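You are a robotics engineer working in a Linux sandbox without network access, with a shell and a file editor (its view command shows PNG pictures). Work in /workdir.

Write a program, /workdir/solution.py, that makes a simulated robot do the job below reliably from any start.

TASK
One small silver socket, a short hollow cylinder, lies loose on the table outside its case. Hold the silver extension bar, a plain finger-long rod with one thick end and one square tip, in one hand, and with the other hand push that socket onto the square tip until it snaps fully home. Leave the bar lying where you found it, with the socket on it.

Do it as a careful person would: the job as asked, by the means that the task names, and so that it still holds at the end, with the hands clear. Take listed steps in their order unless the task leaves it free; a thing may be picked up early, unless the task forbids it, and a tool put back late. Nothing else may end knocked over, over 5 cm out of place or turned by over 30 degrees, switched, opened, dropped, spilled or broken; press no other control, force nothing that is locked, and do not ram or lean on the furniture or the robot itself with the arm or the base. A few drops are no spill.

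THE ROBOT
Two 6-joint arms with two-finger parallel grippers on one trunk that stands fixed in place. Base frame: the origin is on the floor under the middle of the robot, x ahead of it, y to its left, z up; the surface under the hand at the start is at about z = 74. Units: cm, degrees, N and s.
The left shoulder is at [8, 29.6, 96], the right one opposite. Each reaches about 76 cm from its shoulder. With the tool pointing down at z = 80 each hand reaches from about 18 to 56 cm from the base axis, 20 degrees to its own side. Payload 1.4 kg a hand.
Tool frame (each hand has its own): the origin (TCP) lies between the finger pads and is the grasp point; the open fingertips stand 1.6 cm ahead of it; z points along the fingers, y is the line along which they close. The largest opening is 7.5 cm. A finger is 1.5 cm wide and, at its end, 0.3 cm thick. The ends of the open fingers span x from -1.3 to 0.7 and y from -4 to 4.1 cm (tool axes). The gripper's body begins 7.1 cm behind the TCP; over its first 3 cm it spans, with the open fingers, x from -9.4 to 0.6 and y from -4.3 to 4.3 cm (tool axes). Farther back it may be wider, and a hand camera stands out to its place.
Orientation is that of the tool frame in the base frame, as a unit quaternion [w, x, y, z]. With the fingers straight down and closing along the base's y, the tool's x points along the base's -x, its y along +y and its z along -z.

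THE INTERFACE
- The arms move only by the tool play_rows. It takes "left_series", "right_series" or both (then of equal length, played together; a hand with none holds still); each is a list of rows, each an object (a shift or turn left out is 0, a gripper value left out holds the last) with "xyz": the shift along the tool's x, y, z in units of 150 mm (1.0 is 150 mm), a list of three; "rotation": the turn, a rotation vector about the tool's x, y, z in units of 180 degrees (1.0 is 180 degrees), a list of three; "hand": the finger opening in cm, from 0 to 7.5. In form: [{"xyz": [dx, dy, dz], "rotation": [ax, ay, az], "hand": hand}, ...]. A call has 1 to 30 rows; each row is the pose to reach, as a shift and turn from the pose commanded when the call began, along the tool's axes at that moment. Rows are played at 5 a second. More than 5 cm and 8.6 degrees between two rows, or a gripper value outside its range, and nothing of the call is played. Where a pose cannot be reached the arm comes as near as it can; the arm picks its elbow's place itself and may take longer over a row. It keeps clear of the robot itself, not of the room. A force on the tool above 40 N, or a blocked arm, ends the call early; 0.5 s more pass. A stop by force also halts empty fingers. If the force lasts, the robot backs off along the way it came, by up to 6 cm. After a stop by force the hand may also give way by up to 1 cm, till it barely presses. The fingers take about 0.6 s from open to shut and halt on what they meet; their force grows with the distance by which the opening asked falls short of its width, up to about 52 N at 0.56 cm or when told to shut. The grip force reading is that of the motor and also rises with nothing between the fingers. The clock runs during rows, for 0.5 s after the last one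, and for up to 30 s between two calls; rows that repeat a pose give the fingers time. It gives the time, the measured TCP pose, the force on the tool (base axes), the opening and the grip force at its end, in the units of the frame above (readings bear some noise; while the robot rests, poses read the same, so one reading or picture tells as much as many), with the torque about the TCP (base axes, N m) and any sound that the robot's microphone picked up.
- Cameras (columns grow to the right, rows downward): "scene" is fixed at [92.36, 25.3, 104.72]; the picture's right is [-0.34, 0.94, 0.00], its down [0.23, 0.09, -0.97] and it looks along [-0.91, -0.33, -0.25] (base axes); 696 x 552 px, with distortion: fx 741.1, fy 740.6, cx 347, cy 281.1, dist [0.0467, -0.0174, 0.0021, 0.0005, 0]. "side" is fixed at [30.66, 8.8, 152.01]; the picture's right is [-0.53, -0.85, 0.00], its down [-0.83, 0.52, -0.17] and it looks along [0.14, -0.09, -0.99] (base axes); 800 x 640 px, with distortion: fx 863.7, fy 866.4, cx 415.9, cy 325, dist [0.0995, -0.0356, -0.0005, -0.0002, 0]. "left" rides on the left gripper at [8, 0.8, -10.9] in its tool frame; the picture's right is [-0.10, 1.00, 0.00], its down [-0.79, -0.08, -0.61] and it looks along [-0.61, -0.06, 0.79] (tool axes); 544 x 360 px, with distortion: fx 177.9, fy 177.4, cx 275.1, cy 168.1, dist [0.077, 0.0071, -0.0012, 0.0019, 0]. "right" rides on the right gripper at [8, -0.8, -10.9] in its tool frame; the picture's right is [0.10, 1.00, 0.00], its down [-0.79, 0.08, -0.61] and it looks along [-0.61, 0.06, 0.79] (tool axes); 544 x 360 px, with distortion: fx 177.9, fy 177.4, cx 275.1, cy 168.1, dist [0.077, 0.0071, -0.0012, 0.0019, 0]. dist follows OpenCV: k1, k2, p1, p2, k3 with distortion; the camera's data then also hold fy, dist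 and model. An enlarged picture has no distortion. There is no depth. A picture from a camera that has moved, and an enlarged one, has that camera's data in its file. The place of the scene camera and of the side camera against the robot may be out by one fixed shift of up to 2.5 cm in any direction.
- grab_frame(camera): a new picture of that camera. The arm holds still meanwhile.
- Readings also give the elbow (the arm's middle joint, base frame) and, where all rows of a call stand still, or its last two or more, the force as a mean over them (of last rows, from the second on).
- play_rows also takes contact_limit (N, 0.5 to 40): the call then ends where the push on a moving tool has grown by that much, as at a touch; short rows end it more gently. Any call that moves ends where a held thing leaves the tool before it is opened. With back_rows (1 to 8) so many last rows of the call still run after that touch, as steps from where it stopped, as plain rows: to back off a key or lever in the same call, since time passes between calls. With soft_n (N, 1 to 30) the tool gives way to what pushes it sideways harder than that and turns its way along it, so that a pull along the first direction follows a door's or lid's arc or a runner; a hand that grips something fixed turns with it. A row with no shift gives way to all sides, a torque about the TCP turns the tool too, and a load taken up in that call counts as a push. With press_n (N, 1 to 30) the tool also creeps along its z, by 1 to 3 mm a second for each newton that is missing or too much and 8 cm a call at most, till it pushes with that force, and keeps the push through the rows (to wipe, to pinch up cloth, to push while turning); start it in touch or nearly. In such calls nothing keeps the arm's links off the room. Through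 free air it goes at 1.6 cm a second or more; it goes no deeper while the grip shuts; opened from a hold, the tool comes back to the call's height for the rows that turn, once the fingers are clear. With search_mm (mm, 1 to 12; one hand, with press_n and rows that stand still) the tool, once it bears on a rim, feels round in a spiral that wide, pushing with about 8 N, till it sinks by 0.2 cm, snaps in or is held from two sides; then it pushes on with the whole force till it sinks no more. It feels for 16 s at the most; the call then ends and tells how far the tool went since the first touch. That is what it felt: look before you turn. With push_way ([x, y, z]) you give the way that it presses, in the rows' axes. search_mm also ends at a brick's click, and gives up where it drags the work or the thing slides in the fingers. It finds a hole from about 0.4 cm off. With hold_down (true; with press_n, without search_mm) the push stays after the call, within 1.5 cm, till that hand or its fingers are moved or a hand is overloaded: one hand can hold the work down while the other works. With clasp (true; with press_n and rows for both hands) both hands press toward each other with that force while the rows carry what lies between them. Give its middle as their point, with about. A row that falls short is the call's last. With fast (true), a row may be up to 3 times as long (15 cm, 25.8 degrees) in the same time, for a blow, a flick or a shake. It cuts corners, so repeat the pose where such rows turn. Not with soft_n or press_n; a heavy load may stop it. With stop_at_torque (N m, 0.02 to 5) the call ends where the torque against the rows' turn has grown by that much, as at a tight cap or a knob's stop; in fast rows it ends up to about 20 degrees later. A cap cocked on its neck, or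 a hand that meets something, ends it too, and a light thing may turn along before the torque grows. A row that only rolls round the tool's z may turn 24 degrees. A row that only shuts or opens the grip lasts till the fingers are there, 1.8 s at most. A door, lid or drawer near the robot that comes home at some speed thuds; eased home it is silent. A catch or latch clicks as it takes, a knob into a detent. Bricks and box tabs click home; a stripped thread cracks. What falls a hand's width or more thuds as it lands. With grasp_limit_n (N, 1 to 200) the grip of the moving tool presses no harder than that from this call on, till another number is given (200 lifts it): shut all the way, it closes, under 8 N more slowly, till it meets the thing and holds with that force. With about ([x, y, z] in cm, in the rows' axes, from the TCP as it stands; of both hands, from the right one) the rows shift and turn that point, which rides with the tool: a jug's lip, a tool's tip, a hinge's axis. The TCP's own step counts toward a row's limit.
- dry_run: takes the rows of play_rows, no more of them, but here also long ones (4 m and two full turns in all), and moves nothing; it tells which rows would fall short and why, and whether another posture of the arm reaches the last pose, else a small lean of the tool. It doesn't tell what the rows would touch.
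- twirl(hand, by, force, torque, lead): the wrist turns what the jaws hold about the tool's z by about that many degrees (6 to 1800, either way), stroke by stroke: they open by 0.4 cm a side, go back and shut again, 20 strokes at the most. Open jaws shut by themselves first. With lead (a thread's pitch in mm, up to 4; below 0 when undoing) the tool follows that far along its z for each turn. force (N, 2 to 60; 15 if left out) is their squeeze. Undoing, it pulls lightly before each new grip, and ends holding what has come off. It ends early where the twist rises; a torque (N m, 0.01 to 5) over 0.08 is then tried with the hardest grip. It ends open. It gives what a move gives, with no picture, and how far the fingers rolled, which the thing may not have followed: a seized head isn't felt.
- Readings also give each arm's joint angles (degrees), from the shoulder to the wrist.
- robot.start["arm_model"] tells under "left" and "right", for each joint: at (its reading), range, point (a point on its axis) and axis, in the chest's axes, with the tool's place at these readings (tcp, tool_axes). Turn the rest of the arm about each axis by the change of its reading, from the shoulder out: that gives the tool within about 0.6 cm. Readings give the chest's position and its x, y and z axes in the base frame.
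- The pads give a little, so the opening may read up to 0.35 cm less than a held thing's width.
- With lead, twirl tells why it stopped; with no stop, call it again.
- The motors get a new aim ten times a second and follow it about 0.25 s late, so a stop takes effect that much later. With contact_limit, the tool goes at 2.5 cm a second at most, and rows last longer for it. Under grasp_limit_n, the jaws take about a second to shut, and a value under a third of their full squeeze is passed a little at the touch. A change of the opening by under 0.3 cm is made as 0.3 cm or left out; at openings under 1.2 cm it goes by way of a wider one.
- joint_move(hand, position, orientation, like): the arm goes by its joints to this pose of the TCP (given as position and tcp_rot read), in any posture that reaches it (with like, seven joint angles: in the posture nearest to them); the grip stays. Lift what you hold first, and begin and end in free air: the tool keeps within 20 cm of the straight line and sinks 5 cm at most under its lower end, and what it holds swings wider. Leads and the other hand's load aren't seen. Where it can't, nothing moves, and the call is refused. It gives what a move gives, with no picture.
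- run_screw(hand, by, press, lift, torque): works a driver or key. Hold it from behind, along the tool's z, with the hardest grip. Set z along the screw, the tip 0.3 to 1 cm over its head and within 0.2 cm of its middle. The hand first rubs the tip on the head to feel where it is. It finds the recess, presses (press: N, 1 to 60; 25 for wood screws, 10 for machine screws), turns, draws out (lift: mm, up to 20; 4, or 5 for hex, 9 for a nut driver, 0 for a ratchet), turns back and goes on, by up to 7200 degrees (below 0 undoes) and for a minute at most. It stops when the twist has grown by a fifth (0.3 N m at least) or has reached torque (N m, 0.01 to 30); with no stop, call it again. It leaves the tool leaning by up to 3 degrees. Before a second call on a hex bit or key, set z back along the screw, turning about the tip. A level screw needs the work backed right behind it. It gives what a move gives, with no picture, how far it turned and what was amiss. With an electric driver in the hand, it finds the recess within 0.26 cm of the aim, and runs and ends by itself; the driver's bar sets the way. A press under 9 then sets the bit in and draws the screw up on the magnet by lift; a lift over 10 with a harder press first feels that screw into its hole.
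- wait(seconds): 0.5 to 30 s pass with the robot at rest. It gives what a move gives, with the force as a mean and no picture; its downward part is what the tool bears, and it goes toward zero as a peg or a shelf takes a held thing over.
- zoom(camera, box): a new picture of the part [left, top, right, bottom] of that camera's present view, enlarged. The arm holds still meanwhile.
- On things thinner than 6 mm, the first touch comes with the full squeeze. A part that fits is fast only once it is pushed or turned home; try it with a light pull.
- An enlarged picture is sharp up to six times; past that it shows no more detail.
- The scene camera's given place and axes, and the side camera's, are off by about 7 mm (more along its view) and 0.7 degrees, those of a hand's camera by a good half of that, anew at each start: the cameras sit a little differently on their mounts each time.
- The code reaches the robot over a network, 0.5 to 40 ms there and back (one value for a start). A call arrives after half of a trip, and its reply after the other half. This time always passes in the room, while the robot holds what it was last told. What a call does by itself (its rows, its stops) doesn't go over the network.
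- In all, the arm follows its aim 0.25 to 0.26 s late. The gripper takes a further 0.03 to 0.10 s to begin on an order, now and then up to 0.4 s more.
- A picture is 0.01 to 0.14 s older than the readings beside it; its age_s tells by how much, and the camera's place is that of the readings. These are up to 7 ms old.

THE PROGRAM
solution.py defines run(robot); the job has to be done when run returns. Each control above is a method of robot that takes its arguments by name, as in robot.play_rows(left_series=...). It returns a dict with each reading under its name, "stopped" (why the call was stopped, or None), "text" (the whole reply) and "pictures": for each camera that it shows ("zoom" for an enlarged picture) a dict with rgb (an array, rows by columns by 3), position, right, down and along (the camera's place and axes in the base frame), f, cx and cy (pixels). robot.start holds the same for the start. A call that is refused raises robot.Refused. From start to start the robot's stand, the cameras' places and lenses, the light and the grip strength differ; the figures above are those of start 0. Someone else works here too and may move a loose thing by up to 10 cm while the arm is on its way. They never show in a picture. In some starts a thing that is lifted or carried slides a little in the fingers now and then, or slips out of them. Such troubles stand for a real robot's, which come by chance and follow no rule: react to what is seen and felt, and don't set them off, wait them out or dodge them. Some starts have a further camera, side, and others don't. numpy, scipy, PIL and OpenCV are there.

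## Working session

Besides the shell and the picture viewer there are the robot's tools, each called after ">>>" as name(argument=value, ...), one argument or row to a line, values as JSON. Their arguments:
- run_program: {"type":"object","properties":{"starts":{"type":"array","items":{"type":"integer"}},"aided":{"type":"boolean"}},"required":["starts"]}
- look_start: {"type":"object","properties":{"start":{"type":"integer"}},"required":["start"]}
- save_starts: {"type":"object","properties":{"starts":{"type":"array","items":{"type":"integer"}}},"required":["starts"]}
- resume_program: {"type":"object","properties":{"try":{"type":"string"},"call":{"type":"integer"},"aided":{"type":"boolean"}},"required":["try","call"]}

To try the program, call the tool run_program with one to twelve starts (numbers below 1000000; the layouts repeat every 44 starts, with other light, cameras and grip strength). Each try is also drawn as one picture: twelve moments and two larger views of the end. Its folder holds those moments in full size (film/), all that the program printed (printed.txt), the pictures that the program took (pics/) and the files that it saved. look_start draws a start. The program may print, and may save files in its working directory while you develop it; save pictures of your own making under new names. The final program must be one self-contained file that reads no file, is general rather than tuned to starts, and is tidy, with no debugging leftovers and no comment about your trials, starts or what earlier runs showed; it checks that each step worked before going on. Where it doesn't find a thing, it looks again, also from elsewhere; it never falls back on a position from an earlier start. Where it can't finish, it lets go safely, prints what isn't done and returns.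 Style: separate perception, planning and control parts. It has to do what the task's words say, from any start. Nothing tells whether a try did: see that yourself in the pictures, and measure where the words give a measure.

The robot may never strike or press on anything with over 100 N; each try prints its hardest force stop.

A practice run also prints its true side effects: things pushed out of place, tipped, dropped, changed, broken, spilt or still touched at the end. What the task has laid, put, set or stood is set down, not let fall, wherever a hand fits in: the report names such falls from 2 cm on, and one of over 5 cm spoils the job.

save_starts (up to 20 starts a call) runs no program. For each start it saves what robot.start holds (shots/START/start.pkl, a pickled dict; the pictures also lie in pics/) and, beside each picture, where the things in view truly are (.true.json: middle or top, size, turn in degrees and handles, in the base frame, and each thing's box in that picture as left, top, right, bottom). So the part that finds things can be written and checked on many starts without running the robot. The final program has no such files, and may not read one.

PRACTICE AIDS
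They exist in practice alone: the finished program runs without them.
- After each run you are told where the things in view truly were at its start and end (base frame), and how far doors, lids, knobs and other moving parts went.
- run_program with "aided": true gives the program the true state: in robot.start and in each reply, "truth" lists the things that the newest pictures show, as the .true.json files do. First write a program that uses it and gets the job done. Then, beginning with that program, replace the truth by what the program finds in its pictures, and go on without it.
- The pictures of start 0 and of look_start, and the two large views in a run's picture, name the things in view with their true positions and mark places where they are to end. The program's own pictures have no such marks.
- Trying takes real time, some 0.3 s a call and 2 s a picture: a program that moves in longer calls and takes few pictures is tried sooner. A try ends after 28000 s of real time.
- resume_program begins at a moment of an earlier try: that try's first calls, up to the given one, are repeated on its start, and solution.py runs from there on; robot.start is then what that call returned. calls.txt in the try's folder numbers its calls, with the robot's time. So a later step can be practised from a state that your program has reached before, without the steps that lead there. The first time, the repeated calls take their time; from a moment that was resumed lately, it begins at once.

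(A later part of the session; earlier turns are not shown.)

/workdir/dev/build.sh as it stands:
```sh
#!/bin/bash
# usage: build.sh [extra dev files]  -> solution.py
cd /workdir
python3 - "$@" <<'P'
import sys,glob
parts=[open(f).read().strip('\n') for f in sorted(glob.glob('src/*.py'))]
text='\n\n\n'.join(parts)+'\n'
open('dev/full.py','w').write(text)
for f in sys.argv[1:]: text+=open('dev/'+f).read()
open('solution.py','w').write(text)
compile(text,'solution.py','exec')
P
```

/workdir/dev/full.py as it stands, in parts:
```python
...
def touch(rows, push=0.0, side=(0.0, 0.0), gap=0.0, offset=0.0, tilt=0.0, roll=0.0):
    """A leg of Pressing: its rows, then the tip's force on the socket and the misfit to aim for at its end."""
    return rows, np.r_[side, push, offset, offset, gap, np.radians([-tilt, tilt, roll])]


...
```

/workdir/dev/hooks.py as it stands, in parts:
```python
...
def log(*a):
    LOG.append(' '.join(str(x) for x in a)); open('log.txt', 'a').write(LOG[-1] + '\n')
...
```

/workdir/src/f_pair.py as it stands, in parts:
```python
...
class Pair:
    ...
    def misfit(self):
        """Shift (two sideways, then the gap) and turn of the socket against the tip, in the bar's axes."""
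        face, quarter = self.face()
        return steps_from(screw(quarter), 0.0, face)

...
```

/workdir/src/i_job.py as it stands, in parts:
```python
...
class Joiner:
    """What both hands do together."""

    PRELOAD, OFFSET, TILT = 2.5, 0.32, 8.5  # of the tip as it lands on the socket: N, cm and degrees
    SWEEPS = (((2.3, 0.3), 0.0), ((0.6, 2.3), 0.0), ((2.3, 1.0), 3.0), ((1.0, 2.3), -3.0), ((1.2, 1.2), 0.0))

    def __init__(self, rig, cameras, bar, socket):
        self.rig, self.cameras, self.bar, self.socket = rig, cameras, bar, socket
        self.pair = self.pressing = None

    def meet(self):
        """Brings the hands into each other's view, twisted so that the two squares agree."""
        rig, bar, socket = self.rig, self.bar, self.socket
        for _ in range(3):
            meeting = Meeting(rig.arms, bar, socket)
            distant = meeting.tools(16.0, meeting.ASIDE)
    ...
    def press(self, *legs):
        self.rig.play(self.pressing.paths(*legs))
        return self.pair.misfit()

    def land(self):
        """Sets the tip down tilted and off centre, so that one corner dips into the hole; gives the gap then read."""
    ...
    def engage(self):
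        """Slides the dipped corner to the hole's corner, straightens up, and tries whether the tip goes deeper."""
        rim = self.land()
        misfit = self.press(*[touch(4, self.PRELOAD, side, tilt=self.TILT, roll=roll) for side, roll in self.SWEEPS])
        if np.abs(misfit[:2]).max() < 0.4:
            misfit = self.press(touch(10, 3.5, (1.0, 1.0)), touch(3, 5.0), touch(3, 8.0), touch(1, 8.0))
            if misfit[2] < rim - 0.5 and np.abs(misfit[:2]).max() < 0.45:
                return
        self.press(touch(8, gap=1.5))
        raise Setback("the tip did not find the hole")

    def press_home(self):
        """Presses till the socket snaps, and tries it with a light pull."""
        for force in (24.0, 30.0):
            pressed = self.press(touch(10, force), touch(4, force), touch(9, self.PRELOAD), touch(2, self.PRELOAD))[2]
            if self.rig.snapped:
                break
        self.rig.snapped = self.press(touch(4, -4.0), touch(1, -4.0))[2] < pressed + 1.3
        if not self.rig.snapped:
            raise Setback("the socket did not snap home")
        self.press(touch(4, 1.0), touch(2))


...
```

```bash
cd /workdir && (python3 dev/firstlook.py '03[12]_*' > /tmp/fl_a.txt 2>&1 &  python3 dev/firstlook.py '033_*' > /tmp/fl_b.txt 2>&1; wait); paste <(cut -c1-22,50-120 /tmp/fl_before.txt) <(cat /tmp/fl_a.txt /tmp/fl_b.txt | grep -v "^ok" | cut -c12-120) | cut -c1-200; tail -qn1 /tmp/fl_a.txt /tmp/fl_b.txt
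```

```text
031_start13 76 ok   4 -0.9  0.3  0.2] -0.04 twist 84 [ -6.  -4. -37.]	 76 ok   4 [0.59 0.48 0.47 0.52] err [-0.9  0.1  0.2] 0.14 twist 85 [ -7.  -4. -37.]
031_start13 84 ok   4 -0.7 -0.1  0.3] 0.2 twist 86 [-4. -3. -7.]	 84 ok   4 [0.55 0.49 0.49 0.55] err [-0.7 -0.2  0.4] 0.31 twist 86 [-4. -4. -7.]
031_start17 82 ok   4 -0.3 -0.  -0.2] 0.07 twist 81 [-5. -2. -6.]	 82 ok   4 [0.45 0.41 0.42 0.47] err [-0.4  0.1 -0.2] 0.0 twist 81 [-4. -4. -7.]
031_start25 79 ok   4 -0.1 -0.2 -0.6] 0.17 twist 67 [  0.  -0. -32.]	 79 ok   4 [0.54 0.47 0.51 0.54] err [-0.1  0.2 -0.5] -0.2 twist 68 [  0.  -0. -32.]
031_start25 87 ok   4  0.1 -0.2  0.2] 0.21 twist 67 [ 2.  1. -7.]	 87 ok   4 [0.44 0.45 0.46 0.42] err [ 0.1 -0.5  0.2] 0.52 twist 67 [ 2.  0. -7.]
031_start26 170 ok   4[ 0.2 -0.4  0.3] 0.35 twist 77 [ -4.   2. -30.]	 170 ok   4 [0.53 0.47 0.49 0.52] err [ 0.2 -0.3  0.3] 0.25 twist 77 [ -3.   2. -30.]
031_start26 178 ok   4[ 0.3 -0.2  0.4] 0.2 twist 78 [-3.  2. -1.]	 178 ok   4 [0.55 0.46 0.49 0.54] err [ 0.3 -0.2  0.4] 0.14 twist 77 [-3.  2. -1.]
031_start27 80 ok   4 -0.2 -0.5 -0.2] 0.4 twist 73 [  1.   2. -28.]	 80 ok   4 [0.65 0.41 0.43 0.63] err [-0.3 -0.2 -0.1] 0.1 twist 73 [  0.   1. -28.]
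031_start27 88 ok   4 -0.1 -0.1  0.4] 0.15 twist 73 [-2.  2. -4.]	 88 ok   4 [0.55 0.4  0.42 0.52] err [-0.1 -0.5  0.3] 0.56 twist 73 [-3.  2. -3.]
031_start28 86 ok   4 -0.1 -0.3  0.3] 0.27 twist 63 [ 1.  4. 27.]	 86 ok   4 [0.69 0.56 0.56 0.68] err [-0.1 -0.5  0.3] 0.45 twist 63 [ 1.  4. 27.]
031_start28 94 ok   4  0.7 -0.4  0.9] 0.36 twist 63 [ 1.  2. -7.]	 94 ok   4 [0.61 0.49 0.49 0.58] err [ 0.7 -0.6  0.9] 0.56 twist 63 [ 1.  2. -7.]
031_start29 82 ok   4 -0.4 -0.6  0.4] 0.32 twist 75 [ -3.   3. -31.]	 82 ok   4 [0.61 0.49 0.51 0.58] err [-0.4 -0.8  0.3] 0.55 twist 75 [ -3.   3. -31.]
031_start29 90 ok   4 -0.1 -0.3  0.4] 0.31 twist 74 [-4.  0. -3.]	 90 ok   4 [0.5  0.41 0.47 0.49] err [-0.2 -0.1  0.5] 0.17 twist 74 [-4. -1. -3.]
031_start30 121 ok   4[ 0.8  0.2 -0.2] 0.1 twist 66 [  1.   6. -35.]	 121 ok   4 [0.6  0.45 0.49 0.6 ] err [ 0.8  0.6 -0.1] -0.26 twist 65 [  2.   6. -35.]
031_start30 129 ok   4[ 1.5 -0.6  0.7] 0.42 twist 65 [  3.   3. -10.]	 129 ok   4 [0.56 0.41 0.43 0.55] err [ 1.5 -0.4  0.7] 0.19 twist 65 [  4.   4. -10.]
031_start31 83 ok   4 -0.2 -0.2  0.1] 0.25 twist 82 [-2.  1.  2.]	 83 ok   4 [0.51 0.41 0.4  0.5 ] err [-0.2 -0.5  0.1] 0.48 twist 82 [-3.  1.  2.]
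031_start32 74 ok   4 -0.1 -0.5 -0.4] 0.42 twist 64 [-1.  0. 32.]	 74 ok   4 [0.62 0.52 0.53 0.62] err [-0.1 -0.1 -0.3] 0.04 twist 64 [-1. -0. 32.]
031_start32 82 ok   4 -0.5 -0.3 -0.1] 0.42 twist 64 [-0. -2. -3.]	 82 ok   4 [0.54 0.5  0.53 0.52] err [-0.5  0.  -0. ] 0.1 twist 63 [-0. -3. -3.]
031_start33 117 ok   4[-0.2 -0.4 -0.1] 0.35 twist 67 [-3.  0. 30.]	 117 ok   4 [0.51 0.49 0.54 0.54] err [-0.2 -0.2 -0. ] 0.17 twist 68 [-3.  0. 30.]
031_start33 125 ok   4[-0.2 -0.1  0.2] 0.15 twist 68 [ 1. -1. -3.]	 125 ok   4 [0.49 0.49 0.48 0.48] err [-0.2 -0.3  0.2] 0.35 twist 68 [ 1. -1. -3.]
031_start34 125 ok   4[-1.1  0.6  0.9] -0.93 twist 74 [ -2.   0. -24.]	 125 ok   4 [0.51 0.37 0.3  0.51] err [-0.9 -1.   0.6] 0.52 twist 74 [ -0.  -1. -24.]
031_start34 142 ok   4[-0.7  0.   0.5] 0.27 twist 73 [ -3.   3. -27.]	 142 ok   4 [0.48 0.45 0.47 0.48] err [-0.8  0.3  0.5] 0.09 twist 73 [ -3.   2. -27.]
031_start34 142 ok   4[-0.8  0.   0.5] 0.29 twist 73 [ -3.   3. -27.]	 142 ok   4 [0.47 0.45 0.47 0.46] err [-0.8  0.3  0.5] 0.03 twist 73 [ -3.   2. -27.]
031_start34 150 ok   4[-0.5  0.2  0.7] 0.06 twist 73 [-4.  4.  1.]	 150 ok   4 [0.55 0.45 0.48 0.54] err [-0.5  0.3  0.7] -0.06 twist 72 [-4.  3.  1.]
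032_start35 88 ok   4 -0.1 -0.1 -0.3] 0.11 twist 64 [ -3.   5. -35.]	 88 ok   4 [0.55 0.54 0.55 0.55] err [-0.1  0.1 -0.3] -0.11 twist 64 [ -3.   4. -35.]
032_start35 96 ok   4  0.2 -0.2  0.5] 0.13 twist 63 [ -1.  -1. -10.]	 96 ok   4 [0.52 0.47 0.48 0.53] err [0.1 0.1 0.5] -0.13 twist 62 [ -1.  -3. -10.]
032_start35 147 ok   4[ 0.2 -0.2  0.4] 0.15 twist 63 [ -1.  -1. -10.]	 147 ok   4 [0.53 0.47 0.46 0.54] err [ 0.2 -0.   0.5] -0.03 twist 62 [ -1.  -2. -11.]
032_start36 82 ok   4 -0.5 -0.1  0.3] 0.26 twist 69 [-3. -1.  1.]	 82 ok   4 [0.54 0.41 0.41 0.52] err [-0.5 -0.5  0.3] 0.65 twist 69 [-3. -0.  2.]
032_start37 82 ok   4 -0.6 -0.4 -0.3] 0.25 twist 70 [-4.  3. 27.]	 82 ok   4 [0.61 0.48 0.51 0.59] err [-0.6 -0.1 -0.2] -0.08 twist 70 [-3.  4. 27.]
032_start37 90 ok   4 -0.4 -0.5  0.4] 0.58 twist 70 [-1. -3. -7.]	 90 ok   4 [0.53 0.43 0.47 0.51] err [-0.4 -0.1  0.4] 0.2 twist 70 [-1. -3. -7.]
032_start37 327 ok   4[-0.6 -0.4 -0.3] 0.29 twist -52 [ -3.  -3. -33.]	 327 ok   4 [0.58 0.49 0.53 0.57] err [-0.6 -0.1 -0.3] -0.02 twist -51 [ -4.  -3. -33.]
032_start37 335 ok   4[-0.6 -0.6 -0.4] 0.41 twist -51 [-5. -0. -4.]	 335 ok   4 [0.66 0.41 0.45 0.66] err [-0.6 -0.3 -0.3] 0.09 twist -51 [-5.  0. -4.]
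032_start38 144 ok   4[-0.1 -0.1 -0.2] 0.17 twist 87 [ -6.   4. -33.]	 144 ok   4 [0.52 0.4  0.43 0.52] err [-0.1 -0.1 -0.2] 0.14 twist 87 [ -5.   3. -33.]
032_start38 152 ok   4[-0.2 -0.2 -0.2] 0.26 twist 87 [-4.  2. -6.]	 152 ok   4 [0.58 0.43 0.42 0.58] err [-0.2 -0.3 -0.2] 0.38 twist 87 [-4.  2. -5.]
032_start39 271 ok   4[-0.5 -0.3 -0.1] 0.4 twist 76 [-3. -3. -4.]	 271 ok   4 [0.59 0.38 0.39 0.57] err [-0.5 -0.5 -0.1] 0.56 twist 76 [-3. -3. -3.]
032_start40 84 ok   4  0.6 -0.   0.2] 0.29 twist 70 [  4.   1. -27.]	 84 ok   4 [0.57 0.46 0.48 0.56] err [0.6 0.5 0.3] -0.19 twist 70 [  4.   2. -27.]
032_start40 92 ok   4  0.5 -0.4 -0. ] 0.21 twist 70 [ 2.  2. -0.]	 92 ok   4 [0.58 0.45 0.46 0.56] err [ 0.5 -0.6 -0. ] 0.43 twist 70 [2. 2. 0.]
032_start40 162 ok   4[ 0.4 -0.2 -0.1] 0.13 twist 87 [-2.  3. -1.]	 162 ok   4 [0.52 0.43 0.44 0.52] err [ 0.4 -0.1 -0. ] 0.03 twist 87 [-2.  3. -1.]
032_start42 304 ok   4[-0.5 -0.5 -0.4] 0.63 twist 48 [-4. -5. -5.]	 304 ok   4 [0.5  0.43 0.44 0.49] err [-0.5  0.  -0.3] 0.15 twist 47 [-5. -6. -6.]
032_start43 250 ok   4[-1.  -0.3  0.5] 0.5 twist -73 [  3.   3. -37.]	 250 ok   4 [0.48 0.45 0.45 0.48] err [-1.  -0.3  0.6] 0.57 twist -72 [  3.   3. -37.]
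032_start43 258 ok   4[-1.1 -0.3 -0. ] -0.01 twist -73 [ 6. -4. -1.]	 258 ok   4 [0.66 0.5  0.54 0.63] err [-1.1 -0.2 -0. ] -0.12 twist -73 [ 6. -5. -1.]
032_start44 259 FAIL 5[-0.6  0.9  0.1] -1.04 twist -71 [-0. -0.  2.]	 259 FAIL 5 [0.   0.12 0.12 0.  ] err [-0.6  0.9  0.1] -1.04 twist -71 [-0. -0.  2.]
033_start36 85 ok   4 -0.7 -0.3  0.3] -0.0 twist 68 [ -2.  -2. -26.]	 85 ok   4 [0.63 0.46 0.47 0.62] err [-0.8 -0.9  0.1] 0.6 twist 68 [ -3.  -2. -27.]
033_start36 93 ok   4 -0.5 -0.1  0.2] 0.23 twist 68 [-3. -0.  1.]	 93 ok   4 [0.47 0.46 0.48 0.46] err [-0.5  0.1  0.2] 0.07 twist 68 [-3. -1.  1.]
033_start36 495 ok   4[-0.6 -0.6  0. ] 0.44 twist -88 [-0. -4.  3.]	 495 ok   4 [0.64 0.48 0.54 0.61] err [-0.6 -0.2  0.1] 0.05 twist -88 [-1. -4.  3.]
033_start41 132 ok   4[ 0.2 -0.2  0.1] 0.15 twist 73 [ 1.  2. -4.]	 132 ok   4 [0.59 0.47 0.46 0.58] err [ 0.2 -0.3  0.1] 0.28 twist 73 [ 0.  2. -4.]
033_start44 252 ok   4[-0.2 -0.4 -0. ] 0.27 twist 65 [ -0.   1. -28.]	 252 ok   4 [0.57 0.46 0.54 0.54] err [-0.2  0.1  0. ] -0.19 twist 65 [ -0.  -0. -27.]
033_start44 260 ok   4[-0.2 -0.4 -0. ] 0.42 twist 65 [ 0.  1. -4.]	 260 ok   4 [0.55 0.46 0.5  0.55] err [-0.2  0.   0.1] 0.04 twist 65 [-0.  1. -5.]
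033_start46 179 ok   4[-0.  -0.4 -0.3] 0.35 twist -76 [ 0.  0. -3.]	 179 ok   4 [0.62 0.45 0.51 0.6 ] err [-0.1  0.2 -0.2] -0.19 twist -76 [ 0. -0. -3.]
033_start47 247 ok   4[ 0.3 -0.3  0.7] 0.37 twist 64 [ 3.  5. 31.]	 247 ok   4 [0.65 0.43 0.49 0.64] err [0.3 0.1 0.7] 0.02 twist 64 [ 4.  4. 32.]
033_start47 255 ok   4[ 0.8 -0.5  0.9] 0.36 twist 64 [-0.  3. -7.]	 255 ok   4 [0.55 0.49 0.5  0.54] err [ 0.8 -0.6  0.9] 0.51 twist 64 [-0.  3. -6.]
033_start5 186 ok   4 -0.5 -0.1 -0.5] 0.24 twist -90 [  4.   1. -26.]	186 ok   4 [0.5  0.36 0.46 0.47] err [-0.5  0.2 -0.5] -0.03 twist 90 [  4.   2. -26.]
033_start5 194 ok   4 -0.6 -0.1 -0.3] 0.3 twist 89 [4. 1. 5.]	194 ok   4 [0.43 0.43 0.47 0.41] err [-0.6  0.1 -0.3] 0.04 twist 89 [4. 2. 5.]
033_start6 311 ok   4 -0.4 -0.6  0. ] 0.41 twist 73 [ -2.  -1. -26.]	311 ok   4 [0.62 0.37 0.45 0.6 ] err [-0.4 -0.   0.1] -0.09 twist 73 [ -2.  -1. -26.]
033_start6 319 ok   4 -0.5 -0.1  0.1] 0.2 twist 73 [-2. -2.  1.]	319 ok   4 [0.63 0.42 0.45 0.6 ] err [-0.5 -0.4  0. ] 0.51 twist 72 [-2. -2.  2.]
033_start7 172 ok   4  1.1  0.  -0. ] -0.19 twist -72 [  2.   2. -31.]	172 ok   4 [0.53 0.42 0.44 0.54] err [ 1.2 -0.4 -0.1] 0.22 twist -73 [  3.   4. -36.]
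033_start7 180 ok   4 1.2 0.4 0.3] -0.0 twist -73 [ 7.  5. -3.]	180 ok   4 [0.73 0.43 0.45 0.72] err [1.3 0.5 0.3] -0.13 twist -72 [ 8.  5. -3.]
033_start8 472 ok   4 -1.4  0.1 -0.4] 0.28 twist 78 [ -6.  -4. -30.]	472 ok   4 [0.6  0.49 0.49 0.58] err [-1.4 -0.1 -0.4] 0.5 twist 77 [ -6.  -4. -29.]
033_start8 480 ok   4 -1.1  0.2 -0.1] 0.11 twist 77 [-5. -3. -0.]	480 ok   4 [0.51 0.44 0.44 0.5 ] err [-1.1  0.1 -0.1] 0.18 twist 77 [-5. -3.  0.]
ok 58.0 of 59 dist errore 0.46595267863604406	
ok 41.0 of 42 dist err mean 0.24654621922929262 score 0.49363321590141646
ok 17.0 of 17 dist err mean 0.2127446425771715 score 0.5153271274903841
```

```bash
cd /workdir && python3 - <<'P'
p='src/i_job.py'
s=open(p).read()
s=s.replace("""            misfit = self.press(touch(10, 3.5, (1.0, 1.0)), touch(3, 5.0), touch(3, 8.0), touch(1, 8.0))
            if misfit[2] < rim - 0.5 and""","""            misfit = self.press(touch(10, 3.5, (1.0, 1.0)), touch(3, 5.0), touch(3, 8.0), touch(2, 8.0), *self.EASING)
            if misfit[2] < rim - 0.35 and""")
s=s.replace("""touch(4, force), touch(9, self.PRELOAD), touch(2, self.PRELOAD))[2]""","""touch(4, force), touch(6, 8.0), *self.EASING)[2]""")
s=s.replace("""((1.2, 1.2), 0.0))

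""","""((1.2, 1.2), 0.0))
    EASING = touch(4, PRELOAD), touch(2, PRELOAD)  # depths compare only under the same load

""")
open(p,'w').write(s)
P
cat > dev/rimtest.py <<'P'

_engage0 = Joiner.engage
_land0 = Joiner.land
def _land(self):
    r = _land0(self); log('RIM', round(r, 2)); return r
Joiner.land = _land
DONE = []
def engage(self):
    if not DONE:
        DONE.append(1); rim = self.land(); o = self.OFFSET
        m = self.press(touch(10, 3.5, offset=o), touch(3, 5.0, offset=o), touch(3, 8.0, offset=o), touch(2, 8.0, offset=o), touch(4, 2.5, offset=o), touch(2, 2.5, offset=o))
        log('RIMTEST', round(m[2] - rim, 2), m[:3]); self.press(touch(8, gap=1.5, offset=o))
    _engage0(self)
Joiner.engage = engage
P
dev/build.sh hooks.py rimtest.py
```

```text
(no output)
```

>>> run_program(
  starts=[110,13,38,25,30,17],
  aided=true,
)

```text
start 110: the program ran to its end; ended at 366 s after 286 calls; force stops 0; side effects: none; picture: runs/036_start110/film.png
truly, at the start (base frame, cm): extension bar middle [53.0, -3.8, 74.7], turned 0.0 degrees; 10 mm socket middle [49.7, -10.0, 74.8], turned -90.0 degrees; 2.1 mm hex key middle [59.8, -24.6, 74.4], turned -170.0 degrees; 2.2 mm hex key middle [61.6, -22.0, 75.7], turned -74.0 degrees; 2 mm hex key middle [61.7, -22.2, 75.7], turned -74.0 degrees; 2.5 mm hex key middle [61.7, -21.5, 75.7], turned -74.0 degrees; 3 mm hex key middle [61.7, -20.9, 75.7], turned -74.0 degrees; 1.5 mm hex key middle [61.8, -22.6, 75.7], turned -74.0 degrees; 1.3 mm hex key middle [61.8, -22.9, 75.7], turned -74.0 degrees; 4 mm hex key middle [60.8, -24.0, 74.2], turned 8.0 degrees; hex key holder middle [63.0, -20.3, 74.9], turned -74.0 degrees; 4.5 mm hex key middle [62.7, -21.6, 75.2], turned -74.0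 degrees; 3.5 mm hex key middle [62.8, -22.8, 75.2], turned -74.0 degrees; 5 mm hex key middle [62.8, -20.9, 75.2], turned -74.0 degrees; 6 mm hex key middle [62.8, -20.0, 75.2], turned -74.0 degrees; wall switch middle [53.7, -42.1, 75.6], turned -98.0 degrees
truly, at the end (base frame, cm): extension bar middle [53.3, -3.4, 74.8], turned 1.0 degrees; wall switch toggle middle [52.3, -41.4, 75.6], turned to -26.0 degrees (shut -26.0, open 26.0); wall switch middle [53.7, -42.1, 75.6], turned -98.0 degrees; 2.1 mm hex key middle [59.8, -24.6, 74.4], turned -170.0 degrees; red test probe middle [54.1, -43.8, 77.3], turned 155.0 degrees; 10 mm socket middle [53.3, -7.3, 74.8], turned 2.0 degrees; multimeter dial middle [63.6, 26.0, 77.9], turned to -60.0 degrees (shut -60.0, open 60.0); 4 mm hex key middle [60.8, -24.0, 74.2], turned 8.0 degrees; 1.3 mm hex key middle [61.8, -22.9, 75.7], turned -74.0 degrees; red test lead middle [57.0, -43.7, 76.5]; 2 mm hex key middle [61.7, -22.2, 75.7], turned -74.0 degrees; 1.5 mm hex key middle [61.8, -22.6, 75.7], turned -74.0 degrees; 2.2 mm hex key middle [61.6, -22.0, 75.7], turned -74.0 degrees; black test lead middle [56.4, -43.3, 74.7]; 2.5 mm hex key middle [61.7, -21.5, 75.7], turned -74.0 degrees; 3 mm hex key middle [61.7, -20.9, 75.7], turned -74.0 degrees
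truly, parts that move: wall switch toggle turns from -26 (shut) to 26 (open) degrees: -26 at the start, -26 to -26 on the way, -26 at the end; multimeter dial turns from -60 (shut) to 60 (open) degrees: -60 at the start, -60 to -60 on the way, -60 at the end; socket case lid turns from 0 (shut) to 165 (open) degrees: -0 at the start, -0 to -0 on the way, -0 at the end
Setback: the tip did not find the hole
Setback: the two parts are not seen together
Setback: the tip did not find the hole
The socket is on the bar, and the bar lies where it was found.

start 13: the program ran to its end; ended at 253 s after 183 calls; force stops 0; side effects: none; picture: runs/036_start13/film.png
truly, at the start (base frame, cm): extension bar middle [53.0, 6.3, 74.7], turned 0.0 degrees; 10 mm socket middle [49.7, 0.0, 74.8], turned -90.0 degrees; 2.1 mm hex key middle [59.8, -14.6, 74.4], turned -170.0 degrees; 2.2 mm hex key middle [61.7, -11.9, 75.7], turned -74.0 degrees; 2 mm hex key middle [61.7, -12.2, 75.7], turned -74.0 degrees; 2.5 mm hex key middle [61.7, -11.5, 75.7], turned -74.0 degrees; 3 mm hex key middle [61.7, -10.9, 75.7], turned -74.0 degrees; 1.5 mm hex key middle [61.8, -12.6, 75.7], turned -74.0 degrees; 4 mm hex key middle [60.8, -14.0, 74.2], turned 8.0 degrees; hex key holder middle [63.0, -10.3, 74.9], turned -74.0 degrees; 4.5 mm hex key middle [62.7, -11.6, 75.2], turned -74.0 degrees; 3.5 mm hex key middle [62.8, -12.8, 75.2], turned -74.0 degrees; 5 mm hex key middle [62.8, -10.9, 75.2], turned -74.0 degrees; 6 mm hex key middle [62.8, -10.0, 75.2], turned -74.0 degrees; red test lead middle [57.0, -33.6, 76.5]; black test lead middle [56.4, -33.3, 74.7]
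truly, at the end (base frame, cm): extension bar middle [52.5, 6.0, 74.8], turned 0.0 degrees; wall switch toggle middle [52.3, -31.4, 75.6], turned to -26.0 degrees (shut -26.0, open 26.0); red test probe middle [54.1, -33.7, 77.3], turned 155.0 degrees; wall switch middle [53.7, -32.1, 75.6], turned -98.0 degrees; red test lead middle [57.0, -33.6, 76.5]; black test lead middle [56.4, -33.3, 74.7]; red lead plug middle [55.6, -37.2, 74.4], turned 146.0 degrees; spare lead with a bare end middle [60.6, -31.9, 76.7]; 2.1 mm hex key middle [59.8, -14.6, 74.4], turned -170.0 degrees; black lead plug middle [62.0, -31.1, 74.4], turned 80.0 degrees; multimeter dial middle [63.6, 36.0, 77.9], turned to -60.0 degrees (shut -60.0, open 60.0); 10 mm socket middle [52.5, 2.1, 74.8], turned -1.0 degrees; 4 mm hex key middle [60.8, -14.0, 74.2], turned 8.0 degrees; black test probe middle [64.6, -30.2, 74.7], turned 71.0 degrees; 1.5 mm hex key middle [61.8, -12.6, 75.7], turned -74.0 degrees; 2 mm hex key middle [61.7, -12.2, 75.7], turned -74.0 degrees
truly, parts that move: wall switch toggle turns from -26 (shut) to 26 (open) degrees: -26 at the start, -26 to -26 on the way, -26 at the end; multimeter dial turns from -60 (shut) to 60 (open) degrees: -60 at the start, -60 to -60 on the way, -60 at the end; socket case lid turns from 0 (shut) to 165 (open) degrees: -0 at the start, -0 to -0 on the way, -0 at the end
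Setback: stopped in row 5 (left hand): the held thing left the tool
The socket is on the bar, and the bar lies where it was found.

start 38: the program ran to its end; ended at 1045 s after 784 calls; force stops 0; side effects: none; picture: runs/036_start38/film.png
truly, at the start (base frame, cm): extension bar middle [53.0, -3.8, 74.7], turned 0.0 degrees; 10 mm socket middle [49.7, -10.0, 74.8], turned -90.0 degrees; 3 mm hex key middle [61.7, -20.9, 75.7], turned -74.0 degrees; 4 mm hex key middle [60.8, -24.0, 74.2], turned 8.0 degrees; wall switch middle [53.7, -42.1, 75.6], turned -98.0 degrees; hex key holder middle [63.0, -20.3, 74.9], turned -74.0 degrees; red test probe middle [54.1, -43.8, 77.3], turned 155.0 degrees; 5 mm hex key middle [62.8, -20.9, 75.2], turned -74.0 degrees; 6 mm hex key middle [62.8, -20.0, 75.2], turned -74.0 degrees; red test lead middle [57.0, -43.7, 76.5]; black test lead middle [56.4, -43.3, 74.7]; spare lead with a bare end middle [60.6, -41.9, 76.7]; multimeter dial middle [63.6, 26.0, 77.9], turned to -60.0 degrees (shut -60.0, open 60.0); red lead plug middle [55.6, -47.2, 74.4], turned 146.0 degrees; black lead plug middle [61.9, -41.1, 74.4], turned 80.0 degrees; black test probe middle [64.6, -40.2, 74.7], turned 71.0 degrees
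truly, at the end (base frame, cm): extension bar middle [53.1, -4.1, 74.7], turned 90.0 degrees; 10 mm socket middle [39.4, -9.2, 74.8], turned -104.0 degrees; wall switch toggle middle [52.3, -41.4, 75.6], turned to -26.0 degrees (shut -26.0, open 26.0); wall switch middle [53.7, -42.1, 75.6], turned -98.0 degrees; 2.1 mm hex key middle [59.8, -24.6, 74.4], turned -170.0 degrees; red test probe middle [54.1, -43.8, 77.3], turned 155.0 degrees; 4 mm hex key middle [60.8, -24.0, 74.2], turned 8.0 degrees; multimeter dial middle [63.6, 26.0, 77.9], turned to -60.0 degrees (shut -60.0, open 60.0); 2.2 mm hex key middle [61.6, -22.0, 75.7], turned -74.0 degrees; red test lead middle [57.0, -43.7, 76.5]; 2.5 mm hex key middle [61.7, -21.5, 75.7], turned -74.0 degrees; black test lead middle [56.4, -43.3, 74.7]; 3 mm hex key middle [61.7, -20.9, 75.7], turned -74.0 degrees; hex key holder middle [63.0, -20.3, 74.9], turned -74.0 degrees; 3.5 mm hex key middle [62.8, -22.8, 75.2], turned -74.0 degrees; 4.5 mm hex key middle [62.7, -21.6, 75.2], turned -74.0 degrees
truly, parts that move: multimeter dial turns from -60 (shut) to 60 (open) degrees: -60 at the start, -60 to -60 on the way, -60 at the end; socket case lid turns from 0 (shut) to 165 (open) degrees: -0 at the start, -0 to -0 on the way, -0 at the end; wall switch toggle turns from -26 (shut) to 26 (open) degrees: -26 at the start, -26 to -26 on the way, -26 at the end
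Setback: the tip did not find the hole
Setback: the tip did not find the hole
Setback: the two parts are not seen together
Setback: stopped in row 8 (left hand): the held thing left the tool
Setback: stopped in row 7 (left hand): the held thing left the tool
Setback: the tip did not find the hole
Setback: the two parts are not seen together
Setback: the tip did not find the hole
Setback: stopped in row 7 (left hand): the held thing left the tool
Setback: the tip did not find the hole
Setback: the tip did not find the hole
Setback: the tip did not find the hole
Setback: the tip did not find the hole
Setback: the tip did not find the hole
Setback: the tip did not find the hole
Setback: the tip did not find the hole
Not done: the socket is not on the bar.

start 25: the program ran to its end; ended at 201 s after 139 calls; force stops 0; side effects: none; picture: runs/036_start25/film.png
truly, at the start (base frame, cm): extension bar middle [53.0, 6.3, 74.7], turned 0.0 degrees; 10 mm socket middle [49.7, 0.0, 74.8], turned -90.0 degrees; 2.1 mm hex key middle [59.8, -14.6, 74.4], turned -170.0 degrees; wall switch toggle middle [52.3, -31.4, 75.6], turned to -26.0 degrees (shut -26.0, open 26.0); 2.2 mm hex key middle [61.7, -11.9, 75.7], turned -74.0 degrees; 2 mm hex key middle [61.7, -12.2, 75.7], turned -74.0 degrees; 2.5 mm hex key middle [61.7, -11.5, 75.7], turned -74.0 degrees; 3 mm hex key middle [61.7, -10.9, 75.7], turned -74.0 degrees; 1.5 mm hex key middle [61.8, -12.6, 75.7], turned -74.0 degrees; 1.3 mm hex key middle [61.8, -12.9, 75.7], turned -74.0 degrees; 4 mm hex key middle [60.8, -14.0, 74.2], turned 8.0 degrees; wall switch middle [53.7, -32.1, 75.6], turned -98.0 degrees; hex key holder middle [63.0, -10.3, 74.9], turned -74.0 degrees; 4.5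 mm hex key middle [62.7, -11.6, 75.2], turned -74.0 degrees; 3.5 mm hex key middle [62.8, -12.8, 75.2], turned -74.0 degrees; 5 mm hex key middle [62.8, -10.9, 75.2], turned -74.0 degrees
truly, at the end (base frame, cm): extension bar middle [53.3, 6.1, 74.8], turned -1.0 degrees; wall switch toggle middle [52.3, -31.4, 75.6], turned to -26.0 degrees (shut -26.0, open 26.0); red test probe middle [54.1, -33.7, 77.3], turned 155.0 degrees; wall switch middle [53.7, -32.1, 75.6], turned -98.0 degrees; red test lead middle [57.0, -33.6, 76.5]; black test lead middle [56.4, -33.3, 74.7]; red lead plug middle [55.6, -37.2, 74.4], turned 146.0 degrees; spare lead with a bare end middle [60.6, -31.9, 76.7]; 2.1 mm hex key middle [59.8, -14.6, 74.4], turned -170.0 degrees; black lead plug middle [62.0, -31.1, 74.4], turned 80.0 degrees; 4 mm hex key middle [60.8, -14.0, 74.2], turned 8.0 degrees; 10 mm socket middle [53.3, 2.2, 74.8], turned 0.0 degrees; 1.3 mm hex key middle [61.8, -12.9, 75.7], turned -74.0 degrees; black test probe middle [64.6, -30.2, 74.7], turned 71.0 degrees; 1.5 mm hex key middle [61.8, -12.6, 75.7], turned -74.0 degrees; 2 mm hex key middle [61.7, -12.2, 75.7], turned -74.0 degrees
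truly, parts that move: wall switch toggle turns from -26 (shut) to 26 (open) degrees: -26 at the start, -26 to -26 on the way, -26 at the end; multimeter dial turns from -60 (shut) to 60 (open) degrees: -60 at the start, -60 to -60 on the way, -60 at the end; socket case lid turns from 0 (shut) to 165 (open) degrees: -0 at the start, -0 to -0 on the way, -0 at the end
The socket is on the bar, and the bar lies where it was found.

start 30: the program ran to its end; ended at 204 s after 140 calls; force stops 0; side effects: none; picture: runs/036_start30/film.png
truly, at the start (base frame, cm): extension bar middle [53.0, -3.8, 74.7], turned 0.0 degrees; 10 mm socket middle [49.7, -10.0, 74.8], turned -90.0 degrees; 3 mm hex key middle [61.7, -20.9, 75.7], turned -74.0 degrees; 4 mm hex key middle [60.8, -24.0, 74.2], turned 8.0 degrees; hex key holder middle [63.0, -20.3, 74.9], turned -74.0 degrees; wall switch middle [53.7, -42.1, 75.6], turned -98.0 degrees; 4.5 mm hex key middle [62.7, -21.6, 75.2], turned -74.0 degrees; 5 mm hex key middle [62.8, -20.9, 75.2], turned -74.0 degrees; 6 mm hex key middle [62.8, -20.0, 75.2], turned -74.0 degrees; red test probe middle [54.1, -43.8, 77.3], turned 155.0 degrees; red test lead middle [57.0, -43.7, 76.5]; black test lead middle [56.4, -43.3, 74.7]; spare lead with a bare end middle [60.6, -41.9, 76.7]; red lead plug middle [55.6, -47.2, 74.4], turned 146.0 degrees; multimeter dial middle [63.6, 26.0, 77.9], turned to -60.0 degrees (shut -60.0, open 60.0); black test probe middle [64.6, -40.2, 74.7], turned 71.0 degrees
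truly, at the end (base frame, cm): extension bar middle [53.5, -3.6, 74.8], turned 0.0 degrees; wall switch middle [53.7, -42.1, 75.6], turned -98.0 degrees; 2.1 mm hex key middle [59.8, -24.6, 74.4], turned -170.0 degrees; red test probe middle [54.1, -43.8, 77.3], turned 155.0 degrees; 10 mm socket middle [53.5, -7.5, 74.8], turned 3.0 degrees; multimeter dial middle [63.6, 26.0, 77.9], turned to -60.0 degrees (shut -60.0, open 60.0); 4 mm hex key middle [60.8, -24.0, 74.2], turned 8.0 degrees; 2 mm hex key middle [61.7, -22.2, 75.7], turned -74.0 degrees; 2.2 mm hex key middle [61.6, -22.0, 75.7], turned -74.0 degrees; 2.5 mm hex key middle [61.7, -21.5, 75.7], turned -74.0 degrees; red test lead middle [57.0, -43.7, 76.5]; 3 mm hex key middle [61.7, -20.9, 75.7], turned -74.0 degrees; black test lead middle [56.4, -43.3, 74.7]; hex key holder middle [63.0, -20.3, 74.9], turned -74.0 degrees; 3.5 mm hex key middle [62.8, -22.8, 75.2], turned -74.0 degrees; 4.5 mm hex key middle [62.7, -21.6, 75.2], turned -74.0 degrees
truly, parts that move: multimeter dial turns from -60 (shut) to 60 (open) degrees: -60 at the start, -60 to -60 on the way, -60 at the end; socket case lid turns from 0 (shut) to 165 (open) degrees: -0 at the start, -0 to -0 on the way, -0 at the end; wall switch toggle turns from -26 (shut) to 26 (open) degrees: -26 at the start, -26 to -26 on the way, -26 at the end
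The socket is on the bar, and the bar lies where it was found.

start 17: the program ran to its end; ended at 209 s after 147 calls; force stops 0; side effects: none; picture: runs/036_start17/film.png
truly, at the start (base frame, cm): extension bar middle [53.0, 6.2, 74.7], turned 0.0 degrees; 10 mm socket middle [49.7, 0.0, 74.8], turned -90.0 degrees; wall switch toggle middle [52.3, -31.4, 75.6], turned to -26.0 degrees (shut -26.0, open 26.0); 2.1 mm hex key middle [59.8, -14.6, 74.4], turned -170.0 degrees; 2.2 mm hex key middle [61.6, -12.0, 75.7], turned -74.0 degrees; 3 mm hex key middle [61.7, -10.9, 75.7], turned -74.0 degrees; 2 mm hex key middle [61.7, -12.2, 75.7], turned -74.0 degrees; 2.5 mm hex key middle [61.7, -11.5, 75.7], turned -74.0 degrees; 1.5 mm hex key middle [61.8, -12.6, 75.7], turned -74.0 degrees; 1.3 mm hex key middle [61.8, -12.9, 75.7], turned -74.0 degrees; wall switch middle [53.7, -32.1, 75.6], turned -98.0 degrees; 4 mm hex key middle [60.8, -14.0, 74.2], turned 8.0 degrees; red test probe middle [54.1, -33.8, 77.3], turned 155.0 degrees; hex key holder middle [63.0, -10.3, 74.9], turned -74.0 degrees; 4.5 mm hex key middle [62.7, -11.6, 75.2], turned -74.0 degrees
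truly, at the end (base frame, cm): extension bar middle [52.9, 6.3, 74.8], turned 0.0 degrees; wall switch toggle middle [52.3, -31.4, 75.6], turned to -26.0 degrees (shut -26.0, open 26.0); red test probe middle [54.1, -33.8, 77.3], turned 155.0 degrees; wall switch middle [53.7, -32.1, 75.6], turned -98.0 degrees; red test lead middle [57.0, -33.7, 76.5]; black test lead middle [56.4, -33.3, 74.7]; red lead plug middle [55.6, -37.2, 74.4], turned 146.0 degrees; spare lead with a bare end middle [60.6, -31.9, 76.7]; 2.1 mm hex key middle [59.8, -14.6, 74.4], turned -170.0 degrees; black lead plug middle [61.9, -31.1, 74.4], turned 80.0 degrees; 4 mm hex key middle [60.8, -14.0, 74.2], turned 8.0 degrees; multimeter dial middle [63.6, 36.0, 77.9], turned to -60.0 degrees (shut -60.0, open 60.0); 10 mm socket middle [52.9, 2.4, 74.9], turned 174.0 degrees; black test probe middle [64.6, -30.2, 74.7], turned 71.0 degrees; 1.3 mm hex key middle [61.8, -12.9, 75.7], turned -74.0 degrees; 1.5 mm hex key middle [61.8, -12.6, 75.7], turned -74.0 degrees
truly, parts that move: wall switch toggle turns from -26 (shut) to 26 (open) degrees: -26 at the start, -26 to -26 on the way, -26 at the end; multimeter dial turns from -60 (shut) to 60 (open) degrees: -60 at the start, -60 to -60 on the way, -60 at the end; socket case lid turns from 0 (shut) to 165 (open) degrees: -0 at the start, -0 to -0 on the way, -0 at the end
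The socket is on the bar, and the bar lies where it was found.
```

```bash
cd /workdir/runs && for r in 036_start13 036_start25 036_start30 036_start17 036_start110 ; do echo == $r; grep -E "RIM|press #|pressing from|Setback" $r/log.txt | cut -c1-130 | sed 's/trim \[[^]]*\]//' | grep -v "F \[0\.  0\.  2.5\].*\[-[67]\."; done
```

```text
== 036_start13
PRINT #43 Setback: stopped in row 5 (left hand): the held thing left the tool
  pressing from [-0.31 -0.1   1.57] [-0.6 -0.4  1.1]
  press #155 F [0.  0.  2.5]  -> [ 1.22  0.94 -1.85] [-5.7 12.6  1.7]
RIM -0.26
  press #157 F [0.  0.  2.5]  -> [ 0.23  0.27 -0.29] [0.3 0.8 2. ]
RIMTEST -0.03 [ 0.23  0.27 -0.29]
  press #158 F [0. 0. 0.]  -> [-0.3   0.14  1.45] [-0.5 -0.5  1.4]
RIM -0.32
  press #161 F [1.2 1.2 2.5]  -> [-0.04 -0.3  -0.42] [-7.3  9.9 -0.2]
  press #162 F [0.  0.  2.5]  -> [ 0.04 -0.08 -0.75] [0.5 1.9 1.3]
  press #163 F [0.  0.  2.5]  -> [ 0.06 -0.06 -1.31] [1.2 2.7 1.2]
  press #164 F [ 0.  0. -4.]  -> [-0.19 -0.15 -0.6 ] [0.7 1.3 0.6]
  press #165 F [0. 0. 0.]  -> [-0.05 -0.11 -0.94] [1.  1.9 1. ]
== 036_start25
  pressing from [-0.06 -0.07  1.43] [ 0.5 -0.2 -0.3]
RIM -0.27
  press #107 F [0.  0.  2.5]  -> [ 0.48  0.59 -0.23] [ 0.3  0.6 -1.7]
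RIMTEST 0.04 [ 0.48  0.59 -0.23]
  press #108 F [0. 0. 0.]  -> [1.31 0.5  1.34] [-0.3  0.4 -0.2]
RIM -0.19
  press #110 F [1.2 1.2 2.5]  -> [-0.24  0.09 -0.41] [-6.9  9.2 -2.4]
  press #111 F [0.  0.  2.5]  -> [-0.15  0.22 -0.76] [ 1.3  0.3 -1.8]
  press #112 F [0.  0.  2.5]  -> [-0.21  0.21 -1.25] [ 2.6 -0.3 -1.5]
  press #113 F [ 0.  0. -4.]  -> [-0.16  0.17 -0.39] [ 1.1 -0.1 -1.6]
  press #114 F [0. 0. 0.]  -> [-0.14  0.14 -0.79] [ 1.6 -0.2 -1.3]
== 036_start30
  pressing from [-0.24 -0.05  1.6 ] [-2.8 -0.6  1. ]
RIM -0.34
  press #106 F [0.  0.  2.5]  -> [ 0.44  0.75 -0.21] [ 0.1  0.5 -0.9]
RIMTEST 0.12 [ 0.44  0.75 -0.21]
  press #107 F [0. 0. 0.]  -> [0.92 0.64 1.34] [-0.4  0.1 -0.3]
RIM -0.32
  press #110 F [1.2 1.2 2.5]  -> [-0.08 -0.06 -0.47] [-6.2  9.1 -1.3]
  press #111 F [0.  0.  2.5]  -> [-0.05  0.07 -0.7 ] [ 1.3  0.2 -1.3]
  press #112 F [0.  0.  2.5]  -> [-0.07  0.07 -1.22] [ 2.7 -0.2 -0.9]
  press #113 F [ 0.  0. -4.]  -> [-0.05  0.04 -0.4 ] [ 1.1 -0.4 -1.1]
  press #114 F [0. 0. 0.]  -> [-0.04  0.   -0.78] [ 1.8 -0.4 -1.1]
== 036_start17
  pressing from [ 0.14 -0.05  1.04] [-3.   0.5  0.3]
RIM -0.23
  press #117 F [0.  0.  2.5]  -> [ 0.43  0.63 -0.09] [ 0.1  0.3 -1.7]
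RIMTEST 0.14 [ 0.43  0.63 -0.09]
  press #118 F [0. 0. 0.]  -> [0.97 0.67 1.33] [-0.3  0.1 -0.7]
RIM -0.24
  press #121 F [1.2 1.2 2.5]  -> [-0.13 -0.13 -0.41] [-7.4  8.5 -2. ]
  press #122 F [0.  0.  2.5]  -> [-0.01 -0.   -0.6 ] [ 0.7 -0.3 -1.1]
  press #123 F [0.  0.  2.5]  -> [ 0.02  0.03 -1.18] [ 2.5 -0.5 -0.8]
  press #124 F [ 0.  0. -4.]  -> [-0.14 -0.02 -0.34] [ 1.  -0.5 -1.2]
  press #125 F [0. 0. 0.]  -> [-0.12 -0.02 -0.71] [ 1.6 -0.9 -1.2]
== 036_start110
  pressing from [-0.12  0.05  1.37] [1.9 3.  0.5]
RIM -0.48
  press #107 F [0.  0.  2.5]  -> [ 0.62  0.64 -0.29] [ 0.   0.3 -1.6]
RIMTEST 0.19 [ 0.62  0.64 -0.29]
  press #108 F [0. 0. 0.]  -> [1.63 0.74 1.34] [-0.4  0.6  0.1]
RIM -0.47
  press #110 F [1.2 1.2 2.5]  -> [-0.14 -0.06 -0.67] [-6.3  9.8 -2.7]
  press #111 F [0.  0.  2.5]  -> [-0.09  0.1  -0.8 ] [ 1.4  0.2 -1.7]
  press #112 F [0. 0. 0.]  -> [-0.15  0.12 -0.15] [ 2.6  0.1 -2. ]
PRINT #112 Setback: the tip did not find the hole
PRINT #138 Setback: the two parts are not seen together
  pressing from [ 0.05 -0.12  0.86] [ 3.5 -0.8 -4. ]
  press #161 F [0.  0.  2.5]  -> [-1.45  0.36 -1.51] [-4.2  9.8 -3.1]
RIM -0.56
  press #164 F [1.2 1.2 2.5]  -> [ 0.25 -0.08 -0.68] [-5.9  9.8 -2.4]
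  press #165 F [0.  0.  2.5]  -> [ 0.2   0.02 -0.76] [ 1.3  0.4 -2.1]
  press #166 F [0. 0. 0.]  -> [ 0.6  -0.21  1.17] [ 0.4  0.6 -1.4]
PRINT #166 Setback: the tip did not find the hole
  pressing from [-0.07  0.14  1.81] [2.5 5.7 0.3]
RIM -0.34
  press #260 F [1.2 1.2 2.5]  -> [ 0.11 -0.09 -0.58] [-6.8  9.6 -1.8]
  press #261 F [0.  0.  2.5]  -> [ 0.08  0.08 -0.69] [ 0.9  0.3 -0.7]
  press #262 F [0.  0.  2.5]  -> [ 0.21 -0.   -1.25] [2.2 0.2 0.1]
  press #263 F [ 0.  0. -4.]  -> [ 0.04  0.08 -0.36] [ 0.6 -0.1 -0.4]
  press #264 F [0. 0. 0.]  -> [ 0.04  0.03 -0.71] [ 1.3 -0.1 -0.5]
```

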